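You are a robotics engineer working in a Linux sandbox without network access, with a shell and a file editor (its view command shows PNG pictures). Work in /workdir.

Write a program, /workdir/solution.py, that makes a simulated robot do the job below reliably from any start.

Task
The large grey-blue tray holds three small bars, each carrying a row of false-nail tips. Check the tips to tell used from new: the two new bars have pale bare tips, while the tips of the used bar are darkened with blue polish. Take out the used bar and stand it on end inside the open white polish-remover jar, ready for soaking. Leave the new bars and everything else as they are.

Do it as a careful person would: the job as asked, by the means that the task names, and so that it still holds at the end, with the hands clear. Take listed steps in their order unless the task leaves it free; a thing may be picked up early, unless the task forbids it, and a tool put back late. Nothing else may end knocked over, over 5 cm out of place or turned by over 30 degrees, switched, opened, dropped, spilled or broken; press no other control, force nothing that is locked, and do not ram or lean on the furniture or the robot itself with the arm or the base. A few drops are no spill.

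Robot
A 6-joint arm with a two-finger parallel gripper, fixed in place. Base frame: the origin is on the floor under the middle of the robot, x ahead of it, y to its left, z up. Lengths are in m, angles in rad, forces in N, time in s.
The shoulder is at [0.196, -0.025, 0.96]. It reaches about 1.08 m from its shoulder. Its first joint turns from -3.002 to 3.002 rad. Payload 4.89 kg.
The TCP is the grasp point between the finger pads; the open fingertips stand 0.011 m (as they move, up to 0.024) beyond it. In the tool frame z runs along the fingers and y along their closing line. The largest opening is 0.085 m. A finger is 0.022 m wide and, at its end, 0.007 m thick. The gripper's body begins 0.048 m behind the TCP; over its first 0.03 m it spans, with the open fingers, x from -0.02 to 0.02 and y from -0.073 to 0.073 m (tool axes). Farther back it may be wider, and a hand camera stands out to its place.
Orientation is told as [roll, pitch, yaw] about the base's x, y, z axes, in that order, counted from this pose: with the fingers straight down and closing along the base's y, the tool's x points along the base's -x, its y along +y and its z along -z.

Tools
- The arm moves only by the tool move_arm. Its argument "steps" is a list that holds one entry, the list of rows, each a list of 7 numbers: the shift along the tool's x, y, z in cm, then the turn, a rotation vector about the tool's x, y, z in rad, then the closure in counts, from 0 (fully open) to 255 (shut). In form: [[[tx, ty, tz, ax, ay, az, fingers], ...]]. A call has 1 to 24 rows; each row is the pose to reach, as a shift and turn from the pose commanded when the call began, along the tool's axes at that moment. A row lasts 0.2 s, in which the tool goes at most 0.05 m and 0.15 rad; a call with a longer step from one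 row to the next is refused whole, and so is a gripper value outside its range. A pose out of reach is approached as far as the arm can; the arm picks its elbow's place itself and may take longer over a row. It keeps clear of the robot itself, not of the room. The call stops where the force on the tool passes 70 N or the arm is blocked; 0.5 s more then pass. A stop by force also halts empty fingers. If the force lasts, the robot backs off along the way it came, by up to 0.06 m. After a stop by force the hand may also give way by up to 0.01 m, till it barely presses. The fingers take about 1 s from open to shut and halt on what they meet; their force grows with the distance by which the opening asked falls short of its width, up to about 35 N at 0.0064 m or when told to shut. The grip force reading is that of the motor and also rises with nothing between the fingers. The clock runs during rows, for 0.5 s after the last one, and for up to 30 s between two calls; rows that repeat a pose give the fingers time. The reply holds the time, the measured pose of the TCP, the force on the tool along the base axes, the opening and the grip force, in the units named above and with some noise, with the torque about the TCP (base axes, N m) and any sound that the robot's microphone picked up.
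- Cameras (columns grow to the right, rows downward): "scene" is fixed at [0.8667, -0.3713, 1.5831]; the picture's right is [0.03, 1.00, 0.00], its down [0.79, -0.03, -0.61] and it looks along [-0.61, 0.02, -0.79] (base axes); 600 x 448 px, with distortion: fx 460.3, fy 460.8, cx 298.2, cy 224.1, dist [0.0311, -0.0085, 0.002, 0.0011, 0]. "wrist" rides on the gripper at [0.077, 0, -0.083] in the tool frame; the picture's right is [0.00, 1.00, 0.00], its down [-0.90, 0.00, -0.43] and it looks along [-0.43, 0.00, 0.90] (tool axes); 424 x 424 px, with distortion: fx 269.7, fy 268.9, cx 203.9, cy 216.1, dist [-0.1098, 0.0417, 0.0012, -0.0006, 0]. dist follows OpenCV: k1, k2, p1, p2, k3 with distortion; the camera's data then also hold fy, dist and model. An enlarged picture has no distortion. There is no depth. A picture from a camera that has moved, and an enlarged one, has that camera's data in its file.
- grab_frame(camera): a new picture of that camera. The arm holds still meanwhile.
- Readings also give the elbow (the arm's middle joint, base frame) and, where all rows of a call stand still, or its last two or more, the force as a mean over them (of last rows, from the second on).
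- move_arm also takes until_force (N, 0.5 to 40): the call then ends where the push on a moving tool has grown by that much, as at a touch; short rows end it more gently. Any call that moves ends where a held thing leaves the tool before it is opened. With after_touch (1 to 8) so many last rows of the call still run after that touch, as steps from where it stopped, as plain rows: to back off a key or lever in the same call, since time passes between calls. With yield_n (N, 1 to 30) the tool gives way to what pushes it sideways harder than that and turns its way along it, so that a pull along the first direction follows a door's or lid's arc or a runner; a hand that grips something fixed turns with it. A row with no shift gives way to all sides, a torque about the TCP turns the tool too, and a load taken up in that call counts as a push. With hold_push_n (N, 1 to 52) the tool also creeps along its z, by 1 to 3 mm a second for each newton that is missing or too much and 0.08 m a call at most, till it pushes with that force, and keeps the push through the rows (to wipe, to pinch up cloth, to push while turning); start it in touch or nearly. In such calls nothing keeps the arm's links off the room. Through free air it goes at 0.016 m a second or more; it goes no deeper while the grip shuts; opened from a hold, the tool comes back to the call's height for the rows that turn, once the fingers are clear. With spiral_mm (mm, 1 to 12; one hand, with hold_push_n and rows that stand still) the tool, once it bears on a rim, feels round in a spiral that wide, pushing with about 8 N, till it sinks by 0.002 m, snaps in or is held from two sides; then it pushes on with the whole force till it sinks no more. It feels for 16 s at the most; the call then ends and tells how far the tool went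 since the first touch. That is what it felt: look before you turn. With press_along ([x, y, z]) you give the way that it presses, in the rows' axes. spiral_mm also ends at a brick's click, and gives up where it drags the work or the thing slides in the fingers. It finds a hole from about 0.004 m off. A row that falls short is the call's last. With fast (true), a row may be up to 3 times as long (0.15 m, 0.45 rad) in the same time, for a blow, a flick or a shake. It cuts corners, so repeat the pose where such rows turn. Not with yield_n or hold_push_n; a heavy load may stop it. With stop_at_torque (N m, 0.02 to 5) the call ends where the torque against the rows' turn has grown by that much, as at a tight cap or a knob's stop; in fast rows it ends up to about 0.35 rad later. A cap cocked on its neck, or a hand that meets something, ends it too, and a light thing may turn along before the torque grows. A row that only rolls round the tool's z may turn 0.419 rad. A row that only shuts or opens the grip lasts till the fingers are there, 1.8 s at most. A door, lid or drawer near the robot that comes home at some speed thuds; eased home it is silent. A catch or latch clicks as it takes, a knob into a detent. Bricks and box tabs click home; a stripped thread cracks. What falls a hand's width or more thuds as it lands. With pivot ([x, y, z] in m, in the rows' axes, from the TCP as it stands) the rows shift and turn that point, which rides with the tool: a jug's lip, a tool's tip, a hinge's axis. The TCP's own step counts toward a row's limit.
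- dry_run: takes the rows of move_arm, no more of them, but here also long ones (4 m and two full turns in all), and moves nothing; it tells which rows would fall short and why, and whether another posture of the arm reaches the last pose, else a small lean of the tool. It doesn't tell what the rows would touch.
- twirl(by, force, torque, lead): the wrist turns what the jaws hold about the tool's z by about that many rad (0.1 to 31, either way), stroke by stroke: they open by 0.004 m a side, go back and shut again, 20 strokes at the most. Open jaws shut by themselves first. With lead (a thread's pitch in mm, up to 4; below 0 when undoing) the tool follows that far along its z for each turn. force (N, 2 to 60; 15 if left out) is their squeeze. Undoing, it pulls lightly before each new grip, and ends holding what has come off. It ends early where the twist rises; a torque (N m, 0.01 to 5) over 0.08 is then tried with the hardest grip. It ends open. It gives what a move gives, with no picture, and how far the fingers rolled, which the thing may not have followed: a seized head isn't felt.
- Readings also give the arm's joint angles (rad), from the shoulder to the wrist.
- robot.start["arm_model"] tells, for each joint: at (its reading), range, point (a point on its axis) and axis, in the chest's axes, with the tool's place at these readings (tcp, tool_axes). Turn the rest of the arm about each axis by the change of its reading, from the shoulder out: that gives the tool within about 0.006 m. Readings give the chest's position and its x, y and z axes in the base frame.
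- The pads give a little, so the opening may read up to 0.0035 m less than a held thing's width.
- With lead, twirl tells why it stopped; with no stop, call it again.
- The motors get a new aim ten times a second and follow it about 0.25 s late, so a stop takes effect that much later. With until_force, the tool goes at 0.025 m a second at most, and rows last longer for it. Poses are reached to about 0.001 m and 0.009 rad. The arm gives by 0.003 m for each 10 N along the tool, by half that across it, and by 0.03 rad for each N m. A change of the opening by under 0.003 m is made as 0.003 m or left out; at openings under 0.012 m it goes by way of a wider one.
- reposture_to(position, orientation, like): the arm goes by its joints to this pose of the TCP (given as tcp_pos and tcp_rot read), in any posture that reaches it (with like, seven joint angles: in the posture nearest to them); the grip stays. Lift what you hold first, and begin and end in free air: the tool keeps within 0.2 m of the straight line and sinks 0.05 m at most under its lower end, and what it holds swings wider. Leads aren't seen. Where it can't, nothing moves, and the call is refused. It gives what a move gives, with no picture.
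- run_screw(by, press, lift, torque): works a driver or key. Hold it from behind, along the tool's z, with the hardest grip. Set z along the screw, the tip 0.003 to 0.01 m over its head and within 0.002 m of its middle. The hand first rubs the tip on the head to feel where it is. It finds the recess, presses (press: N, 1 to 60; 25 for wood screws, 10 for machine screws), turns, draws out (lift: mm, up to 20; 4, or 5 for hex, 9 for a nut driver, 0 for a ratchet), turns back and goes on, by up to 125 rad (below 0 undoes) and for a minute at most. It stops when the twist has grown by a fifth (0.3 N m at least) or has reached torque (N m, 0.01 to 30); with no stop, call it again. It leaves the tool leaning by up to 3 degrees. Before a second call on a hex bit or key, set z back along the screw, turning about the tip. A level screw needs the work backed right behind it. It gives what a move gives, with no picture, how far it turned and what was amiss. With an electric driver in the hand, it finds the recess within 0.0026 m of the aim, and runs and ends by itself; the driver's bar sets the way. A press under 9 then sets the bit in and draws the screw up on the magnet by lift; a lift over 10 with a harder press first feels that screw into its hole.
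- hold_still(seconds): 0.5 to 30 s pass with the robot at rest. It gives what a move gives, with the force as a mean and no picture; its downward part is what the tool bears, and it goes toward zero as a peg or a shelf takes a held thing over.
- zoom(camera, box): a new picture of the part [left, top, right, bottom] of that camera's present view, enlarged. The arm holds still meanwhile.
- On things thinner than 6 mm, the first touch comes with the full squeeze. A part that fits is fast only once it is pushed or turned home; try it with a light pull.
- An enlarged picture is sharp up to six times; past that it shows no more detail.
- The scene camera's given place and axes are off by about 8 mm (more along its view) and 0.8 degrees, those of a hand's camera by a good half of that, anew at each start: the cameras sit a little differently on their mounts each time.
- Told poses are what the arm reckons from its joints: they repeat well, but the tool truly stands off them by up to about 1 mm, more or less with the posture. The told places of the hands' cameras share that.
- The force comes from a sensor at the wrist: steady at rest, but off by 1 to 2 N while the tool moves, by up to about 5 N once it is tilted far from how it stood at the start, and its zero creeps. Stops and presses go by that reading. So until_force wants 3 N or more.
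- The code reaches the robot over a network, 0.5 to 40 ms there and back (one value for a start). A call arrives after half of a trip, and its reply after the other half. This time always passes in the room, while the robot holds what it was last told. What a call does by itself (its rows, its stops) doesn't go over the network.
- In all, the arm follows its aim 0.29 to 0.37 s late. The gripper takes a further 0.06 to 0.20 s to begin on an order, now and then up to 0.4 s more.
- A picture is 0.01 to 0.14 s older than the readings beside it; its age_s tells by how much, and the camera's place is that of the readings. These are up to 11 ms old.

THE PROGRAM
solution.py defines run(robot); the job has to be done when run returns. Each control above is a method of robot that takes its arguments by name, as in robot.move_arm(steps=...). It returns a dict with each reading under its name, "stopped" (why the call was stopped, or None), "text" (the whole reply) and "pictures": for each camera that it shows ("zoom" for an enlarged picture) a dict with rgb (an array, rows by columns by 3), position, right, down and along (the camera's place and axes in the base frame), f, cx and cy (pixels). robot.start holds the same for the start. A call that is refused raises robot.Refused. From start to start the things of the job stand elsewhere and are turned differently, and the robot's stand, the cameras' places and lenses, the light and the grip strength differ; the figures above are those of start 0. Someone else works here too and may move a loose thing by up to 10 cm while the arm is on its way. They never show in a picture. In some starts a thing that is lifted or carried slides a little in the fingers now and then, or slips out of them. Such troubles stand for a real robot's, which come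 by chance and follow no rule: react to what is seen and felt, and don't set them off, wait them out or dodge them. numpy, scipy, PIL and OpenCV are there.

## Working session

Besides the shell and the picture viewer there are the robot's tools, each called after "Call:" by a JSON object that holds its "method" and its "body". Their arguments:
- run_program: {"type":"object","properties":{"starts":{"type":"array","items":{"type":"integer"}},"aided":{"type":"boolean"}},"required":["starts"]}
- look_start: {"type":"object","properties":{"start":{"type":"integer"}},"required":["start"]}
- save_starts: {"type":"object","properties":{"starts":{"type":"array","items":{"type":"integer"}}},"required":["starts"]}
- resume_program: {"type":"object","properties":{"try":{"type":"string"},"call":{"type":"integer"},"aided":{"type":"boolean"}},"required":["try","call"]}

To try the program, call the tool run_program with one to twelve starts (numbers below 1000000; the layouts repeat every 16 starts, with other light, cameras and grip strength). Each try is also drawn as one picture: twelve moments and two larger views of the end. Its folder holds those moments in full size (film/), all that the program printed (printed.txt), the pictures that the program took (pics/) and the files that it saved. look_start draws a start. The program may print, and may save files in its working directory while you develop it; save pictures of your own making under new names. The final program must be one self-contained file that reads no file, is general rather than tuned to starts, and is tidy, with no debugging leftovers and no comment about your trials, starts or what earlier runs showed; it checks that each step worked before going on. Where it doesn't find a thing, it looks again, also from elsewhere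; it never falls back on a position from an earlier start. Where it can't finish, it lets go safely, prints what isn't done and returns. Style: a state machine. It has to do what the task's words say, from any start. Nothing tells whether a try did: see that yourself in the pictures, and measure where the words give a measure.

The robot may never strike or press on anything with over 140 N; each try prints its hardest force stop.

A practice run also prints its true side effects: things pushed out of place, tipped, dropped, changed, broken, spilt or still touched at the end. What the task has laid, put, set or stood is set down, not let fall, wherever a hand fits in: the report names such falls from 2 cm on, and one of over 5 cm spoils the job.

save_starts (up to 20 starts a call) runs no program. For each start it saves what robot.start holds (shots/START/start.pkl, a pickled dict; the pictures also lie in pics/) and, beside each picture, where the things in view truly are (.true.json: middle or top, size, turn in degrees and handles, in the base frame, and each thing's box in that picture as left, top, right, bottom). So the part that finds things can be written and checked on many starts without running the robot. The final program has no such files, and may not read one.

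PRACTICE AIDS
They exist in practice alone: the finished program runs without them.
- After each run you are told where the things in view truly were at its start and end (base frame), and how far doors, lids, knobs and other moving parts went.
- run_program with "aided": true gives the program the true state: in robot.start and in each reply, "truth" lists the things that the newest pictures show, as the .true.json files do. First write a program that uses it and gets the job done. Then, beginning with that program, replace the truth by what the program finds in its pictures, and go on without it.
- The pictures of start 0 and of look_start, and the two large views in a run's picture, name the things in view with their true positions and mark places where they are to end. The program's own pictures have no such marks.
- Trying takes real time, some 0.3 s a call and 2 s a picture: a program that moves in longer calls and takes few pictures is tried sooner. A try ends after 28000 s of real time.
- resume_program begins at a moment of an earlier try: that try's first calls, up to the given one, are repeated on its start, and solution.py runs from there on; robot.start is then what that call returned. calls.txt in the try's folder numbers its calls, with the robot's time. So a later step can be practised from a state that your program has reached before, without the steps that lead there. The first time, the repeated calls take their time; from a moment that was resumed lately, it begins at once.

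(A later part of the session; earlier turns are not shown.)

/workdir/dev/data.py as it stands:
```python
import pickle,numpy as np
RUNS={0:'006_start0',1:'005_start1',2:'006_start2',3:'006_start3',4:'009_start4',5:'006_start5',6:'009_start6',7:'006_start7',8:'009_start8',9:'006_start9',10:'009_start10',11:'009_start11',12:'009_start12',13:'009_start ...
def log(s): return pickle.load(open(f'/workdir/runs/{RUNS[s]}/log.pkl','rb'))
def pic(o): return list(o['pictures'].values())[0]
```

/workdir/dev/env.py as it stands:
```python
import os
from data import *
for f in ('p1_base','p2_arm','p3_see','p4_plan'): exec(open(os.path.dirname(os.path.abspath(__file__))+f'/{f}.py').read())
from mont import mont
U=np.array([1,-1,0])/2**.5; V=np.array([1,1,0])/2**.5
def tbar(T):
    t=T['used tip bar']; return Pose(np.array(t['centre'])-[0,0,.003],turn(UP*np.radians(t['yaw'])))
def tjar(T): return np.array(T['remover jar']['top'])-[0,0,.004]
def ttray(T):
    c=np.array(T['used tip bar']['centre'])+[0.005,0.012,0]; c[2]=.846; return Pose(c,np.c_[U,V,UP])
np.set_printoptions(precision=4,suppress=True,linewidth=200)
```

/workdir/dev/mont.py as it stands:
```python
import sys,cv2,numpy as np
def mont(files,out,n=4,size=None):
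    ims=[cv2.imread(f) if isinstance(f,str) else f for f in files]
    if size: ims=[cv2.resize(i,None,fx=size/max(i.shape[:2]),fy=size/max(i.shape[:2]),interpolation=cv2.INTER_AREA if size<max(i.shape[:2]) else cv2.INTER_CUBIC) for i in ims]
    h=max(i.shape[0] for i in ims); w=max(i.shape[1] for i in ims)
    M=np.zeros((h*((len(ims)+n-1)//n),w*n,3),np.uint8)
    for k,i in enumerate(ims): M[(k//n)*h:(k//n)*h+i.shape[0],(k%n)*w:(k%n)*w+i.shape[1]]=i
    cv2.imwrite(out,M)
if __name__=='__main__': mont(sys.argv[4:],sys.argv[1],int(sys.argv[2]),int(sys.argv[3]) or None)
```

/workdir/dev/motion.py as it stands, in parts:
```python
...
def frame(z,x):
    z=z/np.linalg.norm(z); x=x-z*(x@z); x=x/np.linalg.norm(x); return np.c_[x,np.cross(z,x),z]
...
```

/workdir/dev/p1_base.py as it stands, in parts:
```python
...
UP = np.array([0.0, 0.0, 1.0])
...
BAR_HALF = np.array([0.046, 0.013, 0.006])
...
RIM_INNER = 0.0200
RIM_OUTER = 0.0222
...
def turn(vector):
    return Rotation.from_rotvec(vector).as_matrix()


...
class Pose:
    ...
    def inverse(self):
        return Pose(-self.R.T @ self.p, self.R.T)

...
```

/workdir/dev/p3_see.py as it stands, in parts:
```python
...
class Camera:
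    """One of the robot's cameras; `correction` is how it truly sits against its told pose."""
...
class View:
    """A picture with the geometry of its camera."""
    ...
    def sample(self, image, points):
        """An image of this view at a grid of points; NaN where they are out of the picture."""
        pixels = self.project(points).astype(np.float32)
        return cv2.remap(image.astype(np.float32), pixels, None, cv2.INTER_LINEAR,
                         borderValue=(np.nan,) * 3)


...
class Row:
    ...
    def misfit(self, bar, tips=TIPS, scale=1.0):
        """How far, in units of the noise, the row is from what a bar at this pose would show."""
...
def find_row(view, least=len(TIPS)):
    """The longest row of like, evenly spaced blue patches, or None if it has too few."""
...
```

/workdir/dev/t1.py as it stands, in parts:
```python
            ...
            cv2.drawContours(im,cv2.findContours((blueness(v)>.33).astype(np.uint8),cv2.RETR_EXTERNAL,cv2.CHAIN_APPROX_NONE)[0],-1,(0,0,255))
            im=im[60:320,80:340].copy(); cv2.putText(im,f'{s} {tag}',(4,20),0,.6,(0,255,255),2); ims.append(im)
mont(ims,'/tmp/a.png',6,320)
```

View /tmp/a.png

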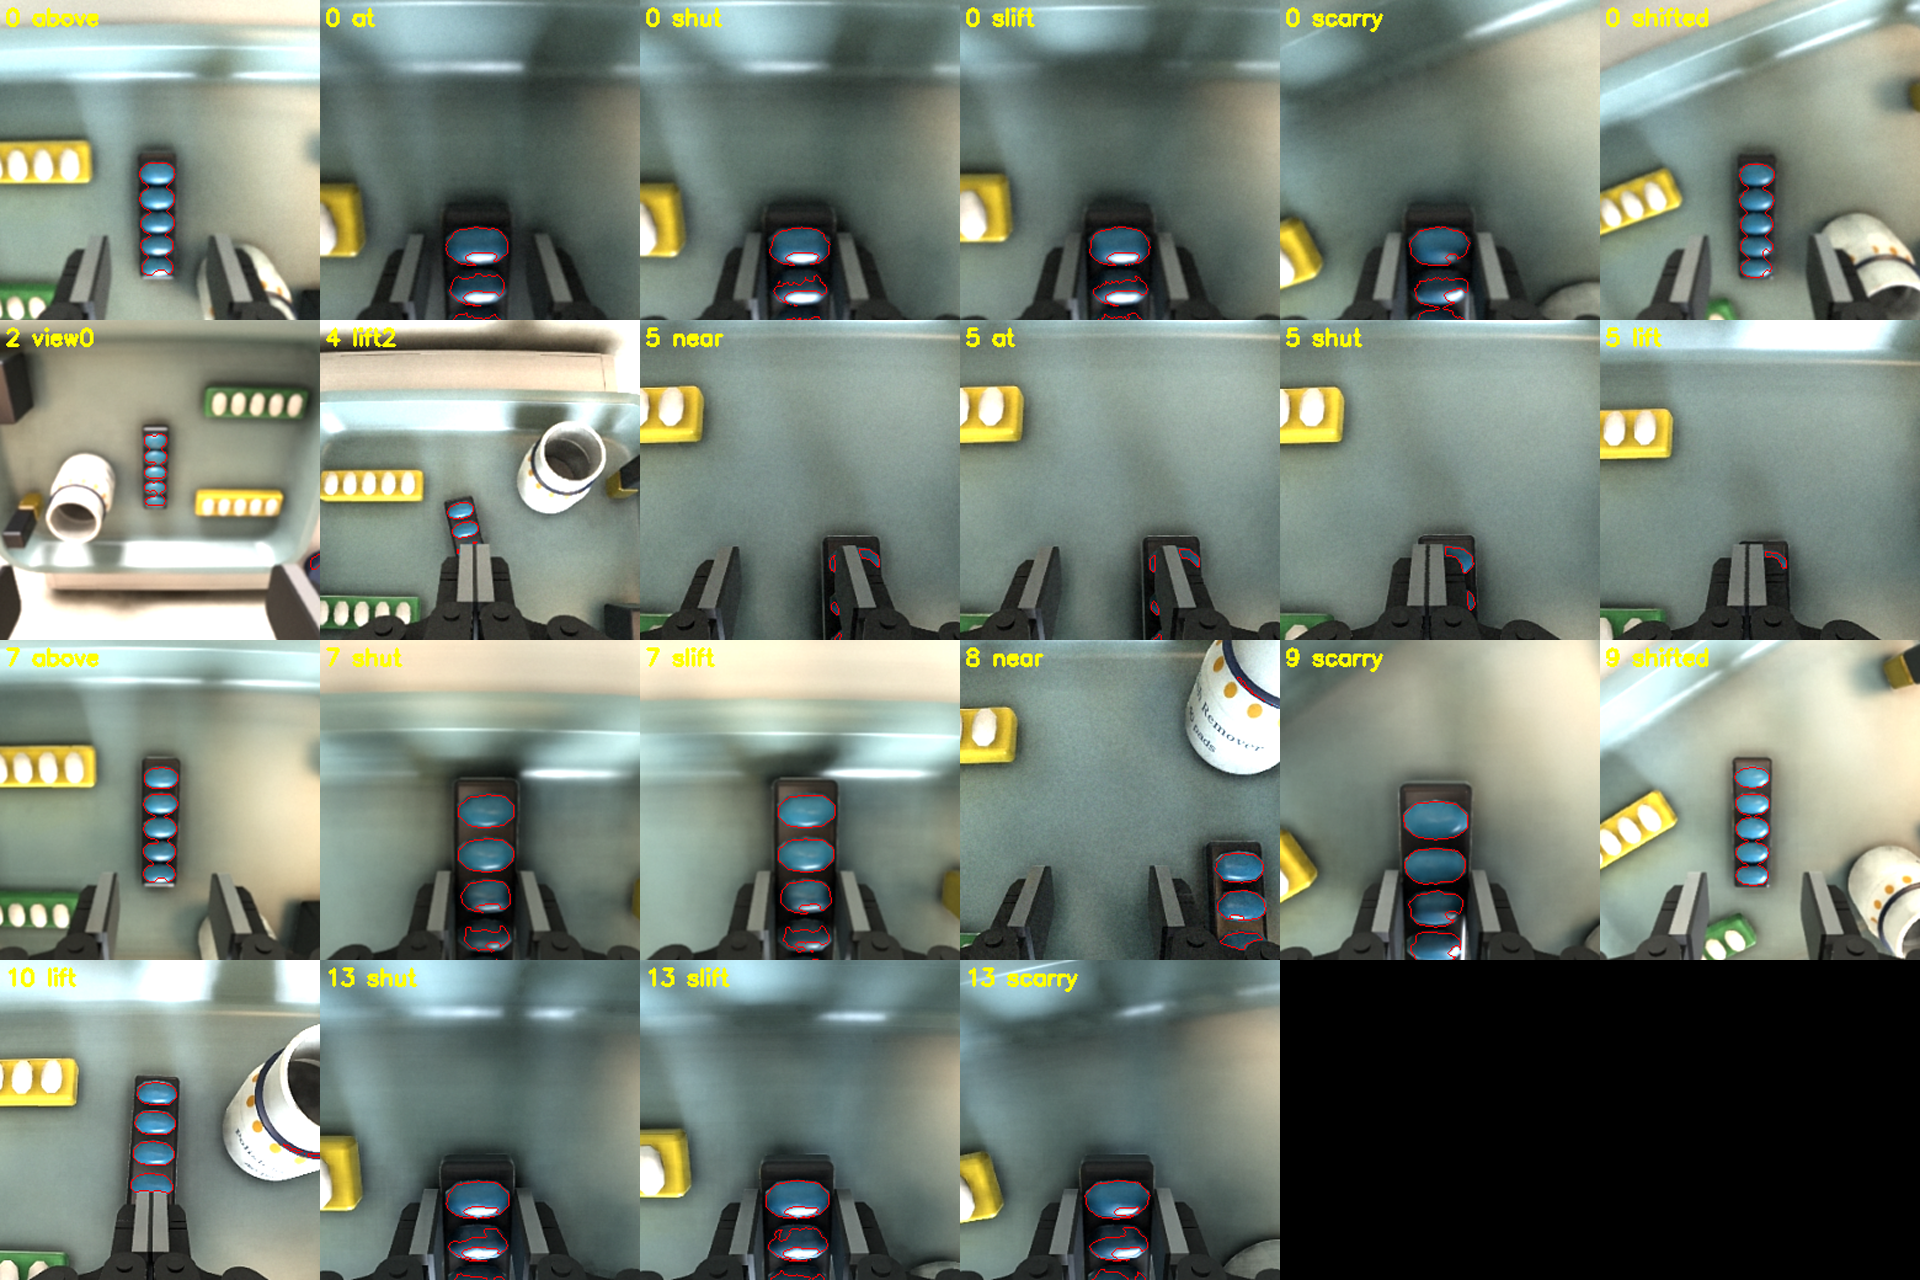

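```bash
cd /workdir/dev; cat > t2.py <<'E'
from env import *
def flat(x,y,yaw,floor): return Pose(np.array([x,y,floor+BAR_HALF[2]]),turn(yaw*UP))
def calib(cam,groups,guesses,floor):
    def res(x):
        cam.correction=Pose(x[:3],turn(x[3:6]))
        out=[x[:3]/.004,x[3:6]/.008]
        for rows,g in zip(groups,x[7:].reshape(-1,3)):
            for r in rows: out.append(r.misfit(flat(*g,x[6]))[0].ravel()/.00015)
        return np.concatenate(out)
    r=least_squares(res,np.r_[np.zeros(6),floor,np.ravel(guesses)],x_scale=.01,loss='soft_l1'); res(r.x)
    return r
if __name__=='__main__':
  for s in range(16):
    cam=Camera(None,'wrist'); L=log(s); b=tbar(L[0][3]); rows=[];tags=[]
    for tag,o,a,T in L[1:]:
        if tag in('view0bar','view1bar','view2bar','view3bar','abovebar','near') and np.linalg.norm(tbar(T).p-b.p)<.002:
            r=find_row(View(pic(o),cam))
            if r: rows.append(r); tags.append(tag)
        if tag=='near': break
    for n in (4,5,6):
        r=calib(cam,[rows[:n]],[[*b.p[:2],.785]],.846); x=r.x
        bar=flat(*x[7:10],x[6])
        print(s,n,np.round(x[:6]*1e3,1),'floor %.1f'%(1e3*(x[6]-.846)),np.round((x[7:9]-b.p[:2])*1e3,1),'%.1f'%np.degrees(x[9]),'rms',np.round([1e3*np.sqrt((q.misfit(bar)[0]**2).sum(1).mean()) for q in rows],2),'size',np.round([q.misfit(bar)[1].mean() for q in rows],3))
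E
time python3 t2.py
```

```text
0 4 [-0.  -1.4  0.  -7.4 -8.8  1.2] floor 0.9 [0.5 0.5] 44.8 rms [0.1  0.21 0.07 0.06 0.8  1.22] size [0.063 0.048 0.055 0.05  0.078 0.009]
0 5 [-0.9 -0.2 -0.4 -3.8 -6.9  7.2] floor 0.7 [0.5 0.5] 44.5 rms [0.1  0.24 0.14 0.09 0.07 0.66] size [0.065 0.049 0.058 0.052 0.079 0.008]
0 6 [-0.9 -1.  -0.9 -6.4 -6.8  7.5] floor 0.7 [0.4 0.5] 44.5 rms [0.1  0.23 0.15 0.12 0.15 0.54] size [0.067 0.051 0.059 0.053 0.082 0.013]
1 4 [-0.3 -0.8 13.   6.3 -0.6 11.7] floor -0.9 [0.1 0.7] 44.7 rms [0.18 0.25 0.13 0.07 0.35 0.29] size [0.062 0.05  0.05  0.041 0.045 0.051]
1 5 [-0.3 -0.5 13.2  7.4  0.5  5.3] floor -0.9 [0.2 0.6] 45.1 rms [0.19 0.25 0.15 0.08 0.06 0.29] size [0.062 0.05  0.049 0.041 0.045 0.05 ]
1 6 [-0.5 -0.8 12.8  6.1  1.1  4.8] floor -0.9 [0.2 0.6] 45.2 rms [0.19 0.27 0.13 0.11 0.07 0.23] size [0.063 0.051 0.05  0.042 0.046 0.052]
2 4 [  7.2   4.    9.2  -1.9 -17.1   7. ] floor -0.1 [0.3 0.8] 44.5 rms [0.14 0.12 0.11 0.19 0.42 1.36] size [0.058 0.052 0.043 0.051 0.046 0.054]
2 5 [  6.    4.2   9.3  -1.1 -13.9  10.2] floor -0.4 [0.3 0.7] 44.4 rms [0.16 0.16 0.1  0.18 0.08 0.79] size [0.058 0.051 0.044 0.051 0.047 0.054]
2 6 [ 4.3  4.   8.9 -1.7 -7.2  4. ] floor -0.6 [0.5 0.6] 44.9 rms [0.18 0.24 0.15 0.2  0.09 0.26] size [0.06  0.053 0.046 0.052 0.049 0.058]
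3 4 [3.1 2.8 5.8 6.9 1.8 4. ] floor 0.3 [0.4 0. ] 44.7 rms [0.12 0.05 0.09 0.1  0.24 0.45] size [0.055 0.048 0.049 0.046 0.043 0.04 ]
3 5 [2.6 2.4 6.  5.9 3.5 4.2] floor 0.1 [ 0.4 -0. ] 44.8 rms [0.12 0.06 0.11 0.1  0.05 0.29] size [0.055 0.048 0.048 0.045 0.043 0.039]
3 6 [2.3 2.7 6.  7.  4.8 2.9] floor -0.1 [ 0.5 -0.1] 44.9 rms [0.12 0.07 0.12 0.11 0.06 0.2 ] size [0.055 0.048 0.049 0.046 0.044 0.04 ]
4 4 [ 0.   3.4 -8.1  4.3 -1.3 10.2] floor 0.8 [0.1 0.7] 44.2 rms [0.13 0.07 0.14 0.23 0.19 0.82] size [0.052 0.046 0.051 0.046 0.042 0.046]
4 5 [-0.7  3.4 -7.8  4.5  1.4  6.9] floor 0.6 [0.2 0.7] 44.4 rms [0.14 0.09 0.15 0.23 0.08 0.6 ] size [0.052 0.046 0.05  0.046 0.042 0.045]
4 6 [-1.2  2.4 -8.6  1.1  3.3  5.2] floor 0.7 [0.2 0.6] 44.6 rms [0.11 0.1  0.22 0.26 0.11 0.25] size [0.054 0.048 0.052 0.047 0.045 0.049]
5 4 [  5.8   1.6  -2.5  -4.8 -12.4  10.3] floor 0.6 [-1.4  0. ] 44.3 rms [0.14 0.17 0.04 0.11 0.64] size [0.053 0.047 0.047 0.041 0.041]
5 5 [ 4.6  1.2 -2.3 -5.7 -9.3 16.5] floor 0.1 [-1.5 -0.1] 44.1 rms [0.16 0.17 0.05 0.14 0.13] size [0.054 0.047 0.047 0.041 0.042]
5 6 [ 4.6  1.2 -2.3 -5.7 -9.3 16.5] floor 0.1 [-1.5 -0.1] 44.1 rms [0.16 0.17 0.05 0.14 0.13] size [0.054 0.047 0.047 0.041 0.042]
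6 4 [  3.5  -2.1   4.  -11.5  -8.7  -6.6] floor 0.6 [ 0.3 -0. ] 45.2 rms [0.12 0.1  0.09 0.12 1.05 1.94] size [0.06  0.053 0.05  0.046 0.045 0.05 ]
6 5 [  2.4  -1.6   3.7 -10.1  -7.    7.5] floor 0.4 [ 0.1 -0. ] 44.5 rms [0.14 0.11 0.19 0.17 0.12 1.  ] size [0.061 0.053 0.052 0.047 0.046 0.053]
6 6 [ 0.  -0.5  4.3 -6.   1.7 -0.5] floor -0.2 [ 0.4 -0.2] 45.1 rms [0.19 0.17 0.25 0.2  0.06 0.21] size [0.06  0.052 0.053 0.048 0.047 0.054]
7 4 [ -0.5  -0.7  -9.1  -5.2 -16.1  -0.4] floor -0.1 [-0.5  0.9] 44.3 rms [0.16 0.08 0.04 0.06 0.89] size [0.062 0.054 0.051 0.048 0.067]
7 5 [ -0.9  -1.6  -9.3  -7.9 -17.5  17.8] floor -0.2 [-0.7  0.9] 43.3 rms [0.14 0.11 0.07 0.09 0.06] size [0.064 0.054 0.052 0.048 0.068]
7 6 [ -0.9  -1.6  -9.3  -7.9 -17.5  17.8] floor -0.2 [-0.7  0.9] 43.3 rms [0.14 0.11 0.07 0.09 0.06] size [0.064 0.054 0.052 0.048 0.068]
8 4 [  7.5   3.1  -3.    0.5 -10.2   7.7] floor 0.7 [-1.1 -0.6] 44.6 rms [0.12 0.18 0.1  0.23 0.39] size [0.05  0.04  0.045 0.04  0.038]
8 5 [ 6.2  2.6 -2.6 -0.3 -6.   5.8] floor 0.2 [-1.  -0.7] 44.9 rms [0.13 0.17 0.13 0.26 0.06] size [0.05  0.04  0.045 0.039 0.037]
8 6 [ 6.2  2.6 -2.6 -0.3 -6.   5.8] floor 0.2 [-1.  -0.7] 44.9 rms [0.13 0.17 0.13 0.26 0.06] size [0.05  0.04  0.045 0.039 0.037]
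9 4 [  3.9  -1.4  -4.2  -5.9 -15.8  12.2] floor 1.0 [-0.   1.2] 44.0 rms [0.13 0.16 0.03 0.1  1.02 2.3 ] size [0.059 0.052 0.049 0.045 0.066 0.05 ]
9 5 [  2.6   0.3  -4.4  -0.6 -13.3  22.9] floor 0.6 [-0.1  1.2] 43.5 rms [0.14 0.2  0.15 0.12 0.06 0.99] size [0.06  0.053 0.052 0.047 0.068 0.05 ]
9 6 [-0.8 -0.3 -3.9 -1.7 -0.1  7.6] floor -0.1 [0.3 0.8] 44.5 rms [0.24 0.32 0.1  0.15 0.23 0.27] size [0.06  0.052 0.052 0.046 0.068 0.051]
10 4 [  2.4  -2.4  -7.1  -5.6 -13.8   7.2] floor 0.9 [-0.3  0.6] 44.3 rms [0.13 0.19 0.08 0.24 0.41 0.72] size [0.055 0.045 0.045 0.04  0.042 0.041]
10 5 [  2.4  -2.   -7.3  -4.4 -12.8   0.3] floor 1.0 [-0.1  0.6] 44.7 rms [0.13 0.2  0.08 0.26 0.05 0.51] size [0.055 0.046 0.045 0.041 0.042 0.042]
10 6 [  2.   -0.8  -6.9  -0.4 -11.4  -1. ] floor 0.6 [-0.1  0.6] 44.9 rms [0.16 0.26 0.13 0.22 0.07 0.18] size [0.054 0.045 0.046 0.041 0.042 0.043]
11 4 [  4.8  -0.5   1.2   1.2 -18.8  11.7] floor 0.9 [-1.4  1.2] 43.8 rms [0.17 0.2  0.09 0.24 0.69 1.68] size [0.056 0.044 0.049 0.044 0.04  0.042]
11 5 [ 2.5 -1.1  2.2  0.4 -9.9  0.1] floor -0.0 [-1.2  0.9] 44.7 rms [0.21 0.2  0.16 0.3  0.12 0.72] size [0.055 0.043 0.049 0.042 0.039 0.04 ]
11 6 [ 1.  -1.6  1.7 -1.4 -4.3 -4.9] floor -0.1 [-1.1  0.7] 45.1 rms [0.25 0.28 0.2  0.29 0.06 0.22] size [0.057 0.044 0.05  0.043 0.041 0.044]
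12 4 [ -1.1   1.    7.3   1.6 -16.3   6.6] floor 0.4 [-0.6 -0.1] 44.2 rms [0.1  0.09 0.04 0.09 0.48 1.01] size [0.053 0.045 0.046 0.039 0.041 0.036]
12 5 [ -1.3   1.1   7.4   2.  -14.   -2.7] floor 0.3 [-0.5 -0.2] 44.8 rms [0.14 0.1  0.06 0.1  0.11 1.08] size [0.053 0.044 0.046 0.039 0.041 0.035]
12 6 [ -3.8   0.7   7.    0.4  -4.8 -11.2] floor -0.0 [-0.2 -0.4] 45.4 rms [0.2  0.22 0.11 0.14 0.13 0.2 ] size [0.055 0.046 0.049 0.04  0.044 0.04 ]
13 4 [-0.9  1.2  3.4  0.4 -1.7  7.9] floor 0.8 [0.  0.6] 44.7 rms [0.1  0.08 0.06 0.13 0.47 0.96] size [ 0.052  0.046  0.044  0.041  0.06  -0.006]
13 5 [-1.2  2.4  3.   4.1 -0.4  5.9] floor 0.7 [0.1 0.6] 44.8 rms [0.12 0.12 0.08 0.14 0.08 0.4 ] size [ 0.053  0.047  0.046  0.043  0.061 -0.007]
13 6 [-2.1  2.4  2.8  3.9  2.6  3.6] floor 0.6 [0.2 0.5] 44.9 rms [0.14 0.14 0.1  0.14 0.09 0.24] size [ 0.054  0.048  0.048  0.044  0.063 -0.005]
14 4 [ 10.    1.1  -0.1  -7.2 -19.4   9.5] floor 0.2 [-0.4  1.1] 44.5 rms [0.14 0.14 0.04 0.07 2.58] size [0.059 0.053 0.052 0.05  0.064]
14 5 [ 4.1  1.3  0.4 -5.3  0.9  1. ] floor -1.0 [0.  0.7] 45.3 rms [0.31 0.37 0.08 0.13 0.13] size [0.06  0.052 0.054 0.05  0.065]
14 6 [ 4.1  1.3  0.4 -5.3  0.9  1. ] floor -1.0 [0.  0.7] 45.3 rms [0.31 0.37 0.08 0.13 0.13] size [0.06  0.052 0.054 0.05  0.065]
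15 4 [  2.7  -2.3  -8.1 -11.3  -2.4  -0.9] floor -0.0 [-0.3 -0.1] 45.2 rms [0.07 0.07 0.08 0.08 0.89 1.12] size [0.053 0.049 0.045 0.044 0.044 0.052]
15 5 [ 2.4 -1.5 -8.4 -9.3 -3.3 12.8] floor 0.0 [-0.5  0. ] 44.5 rms [0.07 0.05 0.17 0.09 0.08 0.49] size [0.054 0.05  0.047 0.045 0.045 0.054]
15 6 [ 1.3 -1.1 -8.4 -7.9  0.7  9.1] floor -0.3 [-0.4 -0.1] 44.8 rms [0.09 0.09 0.19 0.12 0.08 0.17] size [0.055 0.05  0.048 0.045 0.046 0.056]
real	0m2.615s
user	0m2.705s
sys	0m0.124s
```

```bash
cd /workdir/dev; cat > t3.py <<'E'
from t2 import *
def fit(rows,guess,ks=.012,so=.00012):
    def pose(x): return guess*Pose(x[:3],turn([0,x[3],x[4]]))
    def res(x):
        out=[[x[5]/.01]]
        for r in rows:
            off,size=r.misfit(pose(x),scale=1.05+x[5]); out+=[off.ravel()/so,size/ks]
        return np.concatenate(out)
    r=least_squares(res,np.zeros(6),x_scale=.01,loss='soft_l1'); return pose(r.x),r
for s in range(16):
    cam=Camera(None,'wrist'); L=log(s); b=tbar(L[0][3]); rows=[];tags=[]
    for tag,o,a,T in L[1:]:
        if tag in('view0bar','view1bar','view2bar','view3bar','abovebar') and np.linalg.norm(tbar(T).p-b.p)<.002:
            r=find_row(View(pic(o),cam))
            if r: rows.append(r); tags.append(tag)
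        if tag=='near': break
    r=calib(cam,[rows],[[*b.p[:2],.785]],.846)
    for tag,o,a,T in L[1:]:
        tool=Pose(a[0],a[1])
        if tag=='shut': held=tool.inverse()*tbar(T)
        if tag in('lift','up','upbar','hoverbar') and a[2]>.02:
            row=find_row(View(pic(o),cam))
            if not row: continue
            P,r=fit([row],tool*held); t=T['used tip bar']
            d=P.R[:,0]*np.sign(P.R[2,0]); 
            print(s,'%8s'%tag,'err(tool)',np.round(1e3*(P([0,0,.003])-t['centre'])@tool.R,1),'tilt %.1f'%np.degrees(np.arccos(P.R[2,2])),'true',t['tilt'],t.get('foot_top_z'),'side %.1f'%np.degrees(d@tool.R[:,1]),'cost %.1f'%r.cost,'k %.3f'%r.x[5])
E
time python3 t3.py
```

```text
0     lift err(tool) [-0.9  0.4 -1.4] tilt 1.9 true 0 [0.886, 0.904] side -0.9 cost 14.7 k 0.006
0       up err(tool) [-0.   1.6 -0.5] tilt 89.8 true 90 [0.961, 1.053] side -0.3 cost 14.1 k 0.048
0    upbar err(tool) [-0.   1.6 -1.1] tilt 90.3 true 90 [0.961, 1.053] side -0.4 cost 7.6 k 0.031
0 hoverbar err(tool) [ 0.2  1.1 -0.8] tilt 90.6 true 90 [0.937, 1.029] side -0.3 cost 7.9 k 0.030
1     lift err(tool) [-0.7  0.4 -0.3] tilt 1.8 true 0 [0.886, 0.904] side 0.4 cost 4.2 k -0.015
1       up err(tool) [0.5 0.7 1. ] tilt 89.9 true 90 [0.96, 1.053] side 0.1 cost 11.5 k 0.045
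1    upbar err(tool) [0.5 0.8 0.8] tilt 90.2 true 90 [0.96, 1.053] side 0.1 cost 5.2 k 0.009
1 hoverbar err(tool) [-0.   0.9  1. ] tilt 90.3 true 90 [0.937, 1.029] side 0.1 cost 5.2 k 0.009
2     lift err(tool) [-0.9  1.1 -0. ] tilt 1.8 true 0 [0.886, 0.904] side -0.1 cost 4.2 k -0.008
2       up err(tool) [0.1 1.6 0.9] tilt 90.1 true 90 [0.961, 1.053] side -0.5 cost 13.7 k 0.046
2    upbar err(tool) [0.  1.7 0.6] tilt 90.3 true 90 [0.961, 1.053] side -0.5 cost 5.3 k 0.010
2 hoverbar err(tool) [0.  1.3 0.5] tilt 90.3 true 90 [0.935, 1.028] side -0.5 cost 5.6 k 0.011
3     lift err(tool) [ 0.1 -0.1  0.3] tilt 1.2 true 0 [0.886, 0.904] side 0.6 cost 4.5 k -0.017
3       up err(tool) [0.2 0.3 0.8] tilt 94.0 true 94 [0.96, 1.053] side -0.2 cost 12.7 k 0.069
3    upbar err(tool) [0.2 0.4 0.5] tilt 94.5 true 94 [0.96, 1.053] side -0.4 cost 7.3 k 0.020
3 hoverbar err(tool) [-0.1  0.1  0.1] tilt 94.7 true 94 [0.936, 1.029] side -0.4 cost 7.9 k 0.017
4     lift err(tool) [-1.1  0.4 -1.5] tilt 1.4 true 0 [0.886, 0.904] side -0.5 cost 5.4 k -0.010
4     lift err(tool) [-1.2  0.5 -0.6] tilt 0.4 true 0 [0.886, 0.904] side 0.1 cost 4.3 k 0.001
4       up err(tool) [-0.9  1.2 -1. ] tilt 89.8 true 90 [0.96, 1.053] side -0.2 cost 12.0 k 0.050
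4    upbar err(tool) [-0.9  1.3 -1.1] tilt 89.9 true 90 [0.96, 1.053] side -0.3 cost 4.7 k 0.014
4 hoverbar err(tool) [-0.6  0.6 -0.6] tilt 90.3 true 90 [0.936, 1.028] side -0.3 cost 5.2 k 0.013
5     lift err(tool) [0.8 2.  0.4] tilt 1.5 true 0 [0.886, 0.904] side -0.6 cost 2.2 k -0.018
5       up err(tool) [0.5 1.3 2.2] tilt 93.1 true 93 [0.959, 1.052] side -0.9 cost 10.3 k 0.053
5    upbar err(tool) [0.4 1.3 2. ] tilt 93.4 true 93 [0.959, 1.052] side -0.9 cost 5.6 k 0.014
5 hoverbar err(tool) [0.7 1.6 1.8] tilt 93.3 true 93 [0.935, 1.028] side -0.9 cost 5.5 k 0.014
6     lift err(tool) [ 0.9  1.4 -0.8] tilt 2.2 true 0 [0.886, 0.904] side 0.5 cost 3.1 k -0.009
6       up err(tool) [-0.1  1.3  0.7] tilt 96.3 true 96 [0.957, 1.051] side -0.2 cost 9.6 k 0.034
6    upbar err(tool) [-0.   1.2  0.1] tilt 96.6 true 96 [0.957, 1.051] side -0.2 cost 8.1 k 0.031
6 hoverbar err(tool) [0.7 1.4 0.1] tilt 97.2 true 96 [0.932, 1.025] side -0.2 cost 7.6 k 0.026
7     lift err(tool) [-1.1  2.7  1.5] tilt 0.7 true 0 [0.886, 0.904] side 1.7 cost 18.9 k 0.040
7       up err(tool) [1.5 2.6 0.4] tilt 90.4 true 90 [0.962, 1.054] side -1.2 cost 17.2 k 0.057
7    upbar err(tool) [1.3 2.7 0.6] tilt 90.2 true 90 [0.962, 1.054] side -1.4 cost 6.7 k 0.019
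7 hoverbar err(tool) [ 0.6  2.8 -0. ] tilt 90.3 true 90 [0.937, 1.03] side -1.5 cost 7.2 k 0.019
8     lift err(tool) [0.9 1.1 1.2] tilt 1.0 true 0 [0.886, 0.904] side 0.2 cost 4.4 k -0.015
8       up err(tool) [-0.9 -0.1  1.5] tilt 90.1 true 90 [0.959, 1.051] side -0.0 cost 10.1 k 0.043
8    upbar err(tool) [-1.  -0.1  1.5] tilt 89.8 true 90 [0.959, 1.051] side 0.0 cost 4.3 k 0.009
8 hoverbar err(tool) [-0.6  0.1  1.4] tilt 89.9 true 90 [0.934, 1.027] side 0.1 cost 5.0 k 0.009
9     lift err(tool) [-0.3  2.4  1.4] tilt 0.0 true 0 [0.886, 0.904] side -1.7 cost 11.2 k 0.042
9       up err(tool) [ 0.7  1.9 -0.5] tilt 89.7 true 89 [0.961, 1.054] side -1.7 cost 13.7 k 0.066
9    upbar err(tool) [ 0.6  2.  -0.5] tilt 89.8 true 89 [0.961, 1.054] side -1.7 cost 5.8 k 0.019
9 hoverbar err(tool) [-0.1  2.8 -1. ] tilt 90.7 true 90 [0.936, 1.028] side -1.7 cost 6.0 k 0.019
10     lift err(tool) [ 0.4  0.2 -0.3] tilt 0.6 true 0 [0.886, 0.904] side -0.0 cost 3.2 k -0.019
10       up err(tool) [ 1.1  0.9 -0.5] tilt 93.8 true 94 [0.96, 1.053] side -0.2 cost 10.4 k 0.057
10    upbar err(tool) [ 1.1  1.  -0.8] tilt 94.2 true 94 [0.96, 1.053] side -0.3 cost 5.1 k 0.016
10 hoverbar err(tool) [0.9 1.  0.5] tilt 94.9 true 94 [0.935, 1.028] side -0.3 cost 6.6 k 0.019
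11     lift err(tool) [ 0.   1.9 -0.3] tilt 2.0 true 0 [0.886, 0.904] side -0.6 cost 5.0 k -0.019
11       up err(tool) [0.  0.8 0.4] tilt 92.5 true 92 [0.961, 1.053] side -0.3 cost 11.8 k 0.054
11    upbar err(tool) [0.  0.8 0.1] tilt 92.9 true 92 [0.961, 1.053] side -0.5 cost 5.3 k 0.014
11 hoverbar err(tool) [-0.3  1.2  0.1] tilt 92.9 true 92 [0.935, 1.028] side -0.5 cost 5.7 k 0.013
12     lift err(tool) [-0.4  1.2 -0.1] tilt 0.9 true 0 [0.886, 0.904] side 1.3 cost 3.3 k -0.015
12       up err(tool) [0.1 2.2 0.4] tilt 89.8 true 90 [0.961, 1.053] side 0.8 cost 9.9 k 0.047
12    upbar err(tool) [0.  2.3 0.2] tilt 90.1 true 90 [0.961, 1.053] side 0.8 cost 4.0 k 0.008
12 hoverbar err(tool) [-0.4  1.7  0.6] tilt 90.4 true 90 [0.935, 1.027] side 0.8 cost 4.5 k 0.009
13     lift err(tool) [-0.  -0.1 -0.8] tilt 1.3 true 0 [0.886, 0.904] side 0.1 cost 6.1 k -0.013
13       up err(tool) [-0.1  0.8 -1.1] tilt 90.2 true 90 [0.96, 1.052] side 0.1 cost 12.6 k 0.055
13    upbar err(tool) [-0.2  0.8 -1.4] tilt 90.6 true 90 [0.96, 1.052] side 0.1 cost 4.9 k 0.014
13 hoverbar err(tool) [-0.2  0.5 -1.2] tilt 90.7 true 90 [0.936, 1.028] side 0.1 cost 5.2 k 0.013
14     lift err(tool) [-1.1  1.1  1.7] tilt 0.0 true 0 [0.886, 0.904] side 0.1 cost 10.6 k 0.011
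14       up err(tool) [ 1.3 -0.5  0.3] tilt 89.9 true 90 [0.962, 1.055] side -0.0 cost 14.2 k 0.054
14    upbar err(tool) [ 1.2 -0.5  0.1] tilt 90.0 true 90 [0.962, 1.055] side -0.1 cost 4.8 k 0.012
14 hoverbar err(tool) [ 0.9 -0.1  0.2] tilt 90.3 true 90 [0.936, 1.029] side -0.1 cost 5.4 k 0.015
15     lift err(tool) [ 0.6  1.  -0. ] tilt 1.3 true 0 [0.886, 0.904] side -0.9 cost 3.7 k -0.008
15       up err(tool) [0.8 0.6 0.7] tilt 90.5 true 90 [0.96, 1.053] side -1.0 cost 13.1 k 0.058
15    upbar err(tool) [0.7 0.6 0.2] tilt 91.0 true 90 [0.96, 1.053] side -1.0 cost 6.3 k 0.014
15 hoverbar err(tool) [0.1 0.6 0.4] tilt 91.0 true 90 [0.936, 1.028] side -1.0 cost 6.5 k 0.014
real	0m2.411s
user	0m2.503s
sys	0m0.126s
```

```bash
cd /workdir/dev; cat > t4.py <<'E'
from t2 import *
def setup(s):
    cam=Camera(None,'wrist'); L=log(s); b=tbar(L[0][3]); rows=[]
    for tag,o,a,T in L[1:]:
        if tag in('view0bar','view1bar','view2bar','view3bar','abovebar') and np.linalg.norm(tbar(T).p-b.p)<.002:
            r=find_row(View(pic(o),cam))
            if r: rows.append(r)
        if tag=='near': break
    r=calib(cam,[rows],[[*b.p[:2],.785]],.846)
    return cam,L,r.x[6]
def level_grid(frame,half,cell):
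    xs,ys=[np.arange(-round(h/cell),round(h/cell)+1)*cell for h in half]
    X,Y=np.meshgrid(xs,ys,indexing='ij')
    return frame(np.stack([X,Y,0*X],-1))
if __name__=='__main__':
  ims=[]
  for s in range(0,16,2):
    cam,L,floor=setup(s)
    for tag,o,a,T in L[1:]:
        if tag in 'view0 view1 view2 view3 view3jar up upjar hoverjar'.split() and 'remover jar' in T:
            v=View(pic(o),cam); j=tjar(T); j[2]=floor+.08
            im=np.nan_to_num(v.sample(v.rgb,level_grid(Pose(j,np.eye(3)),(.03,.03),.00025)))[...,::-1].astype(np.uint8).copy()
            for r in(RIM_INNER,RIM_OUTER):
                for t in np.linspace(0,6.28,24): cv2.circle(im,(int(120.5+r/.00025*np.cos(t)),int(120.5+r/.00025*np.sin(t))),1,(0,0,255),-1)
            cv2.putText(im,f'{s} {tag}',(4,14),0,.5,(0,255,255),1); ims.append(im)
  mont(ims,'/tmp/a.png',8)
E
time python3 t4.py
```

```text
real	0m1.418s
user	0m1.422s
sys	0m0.156s
```

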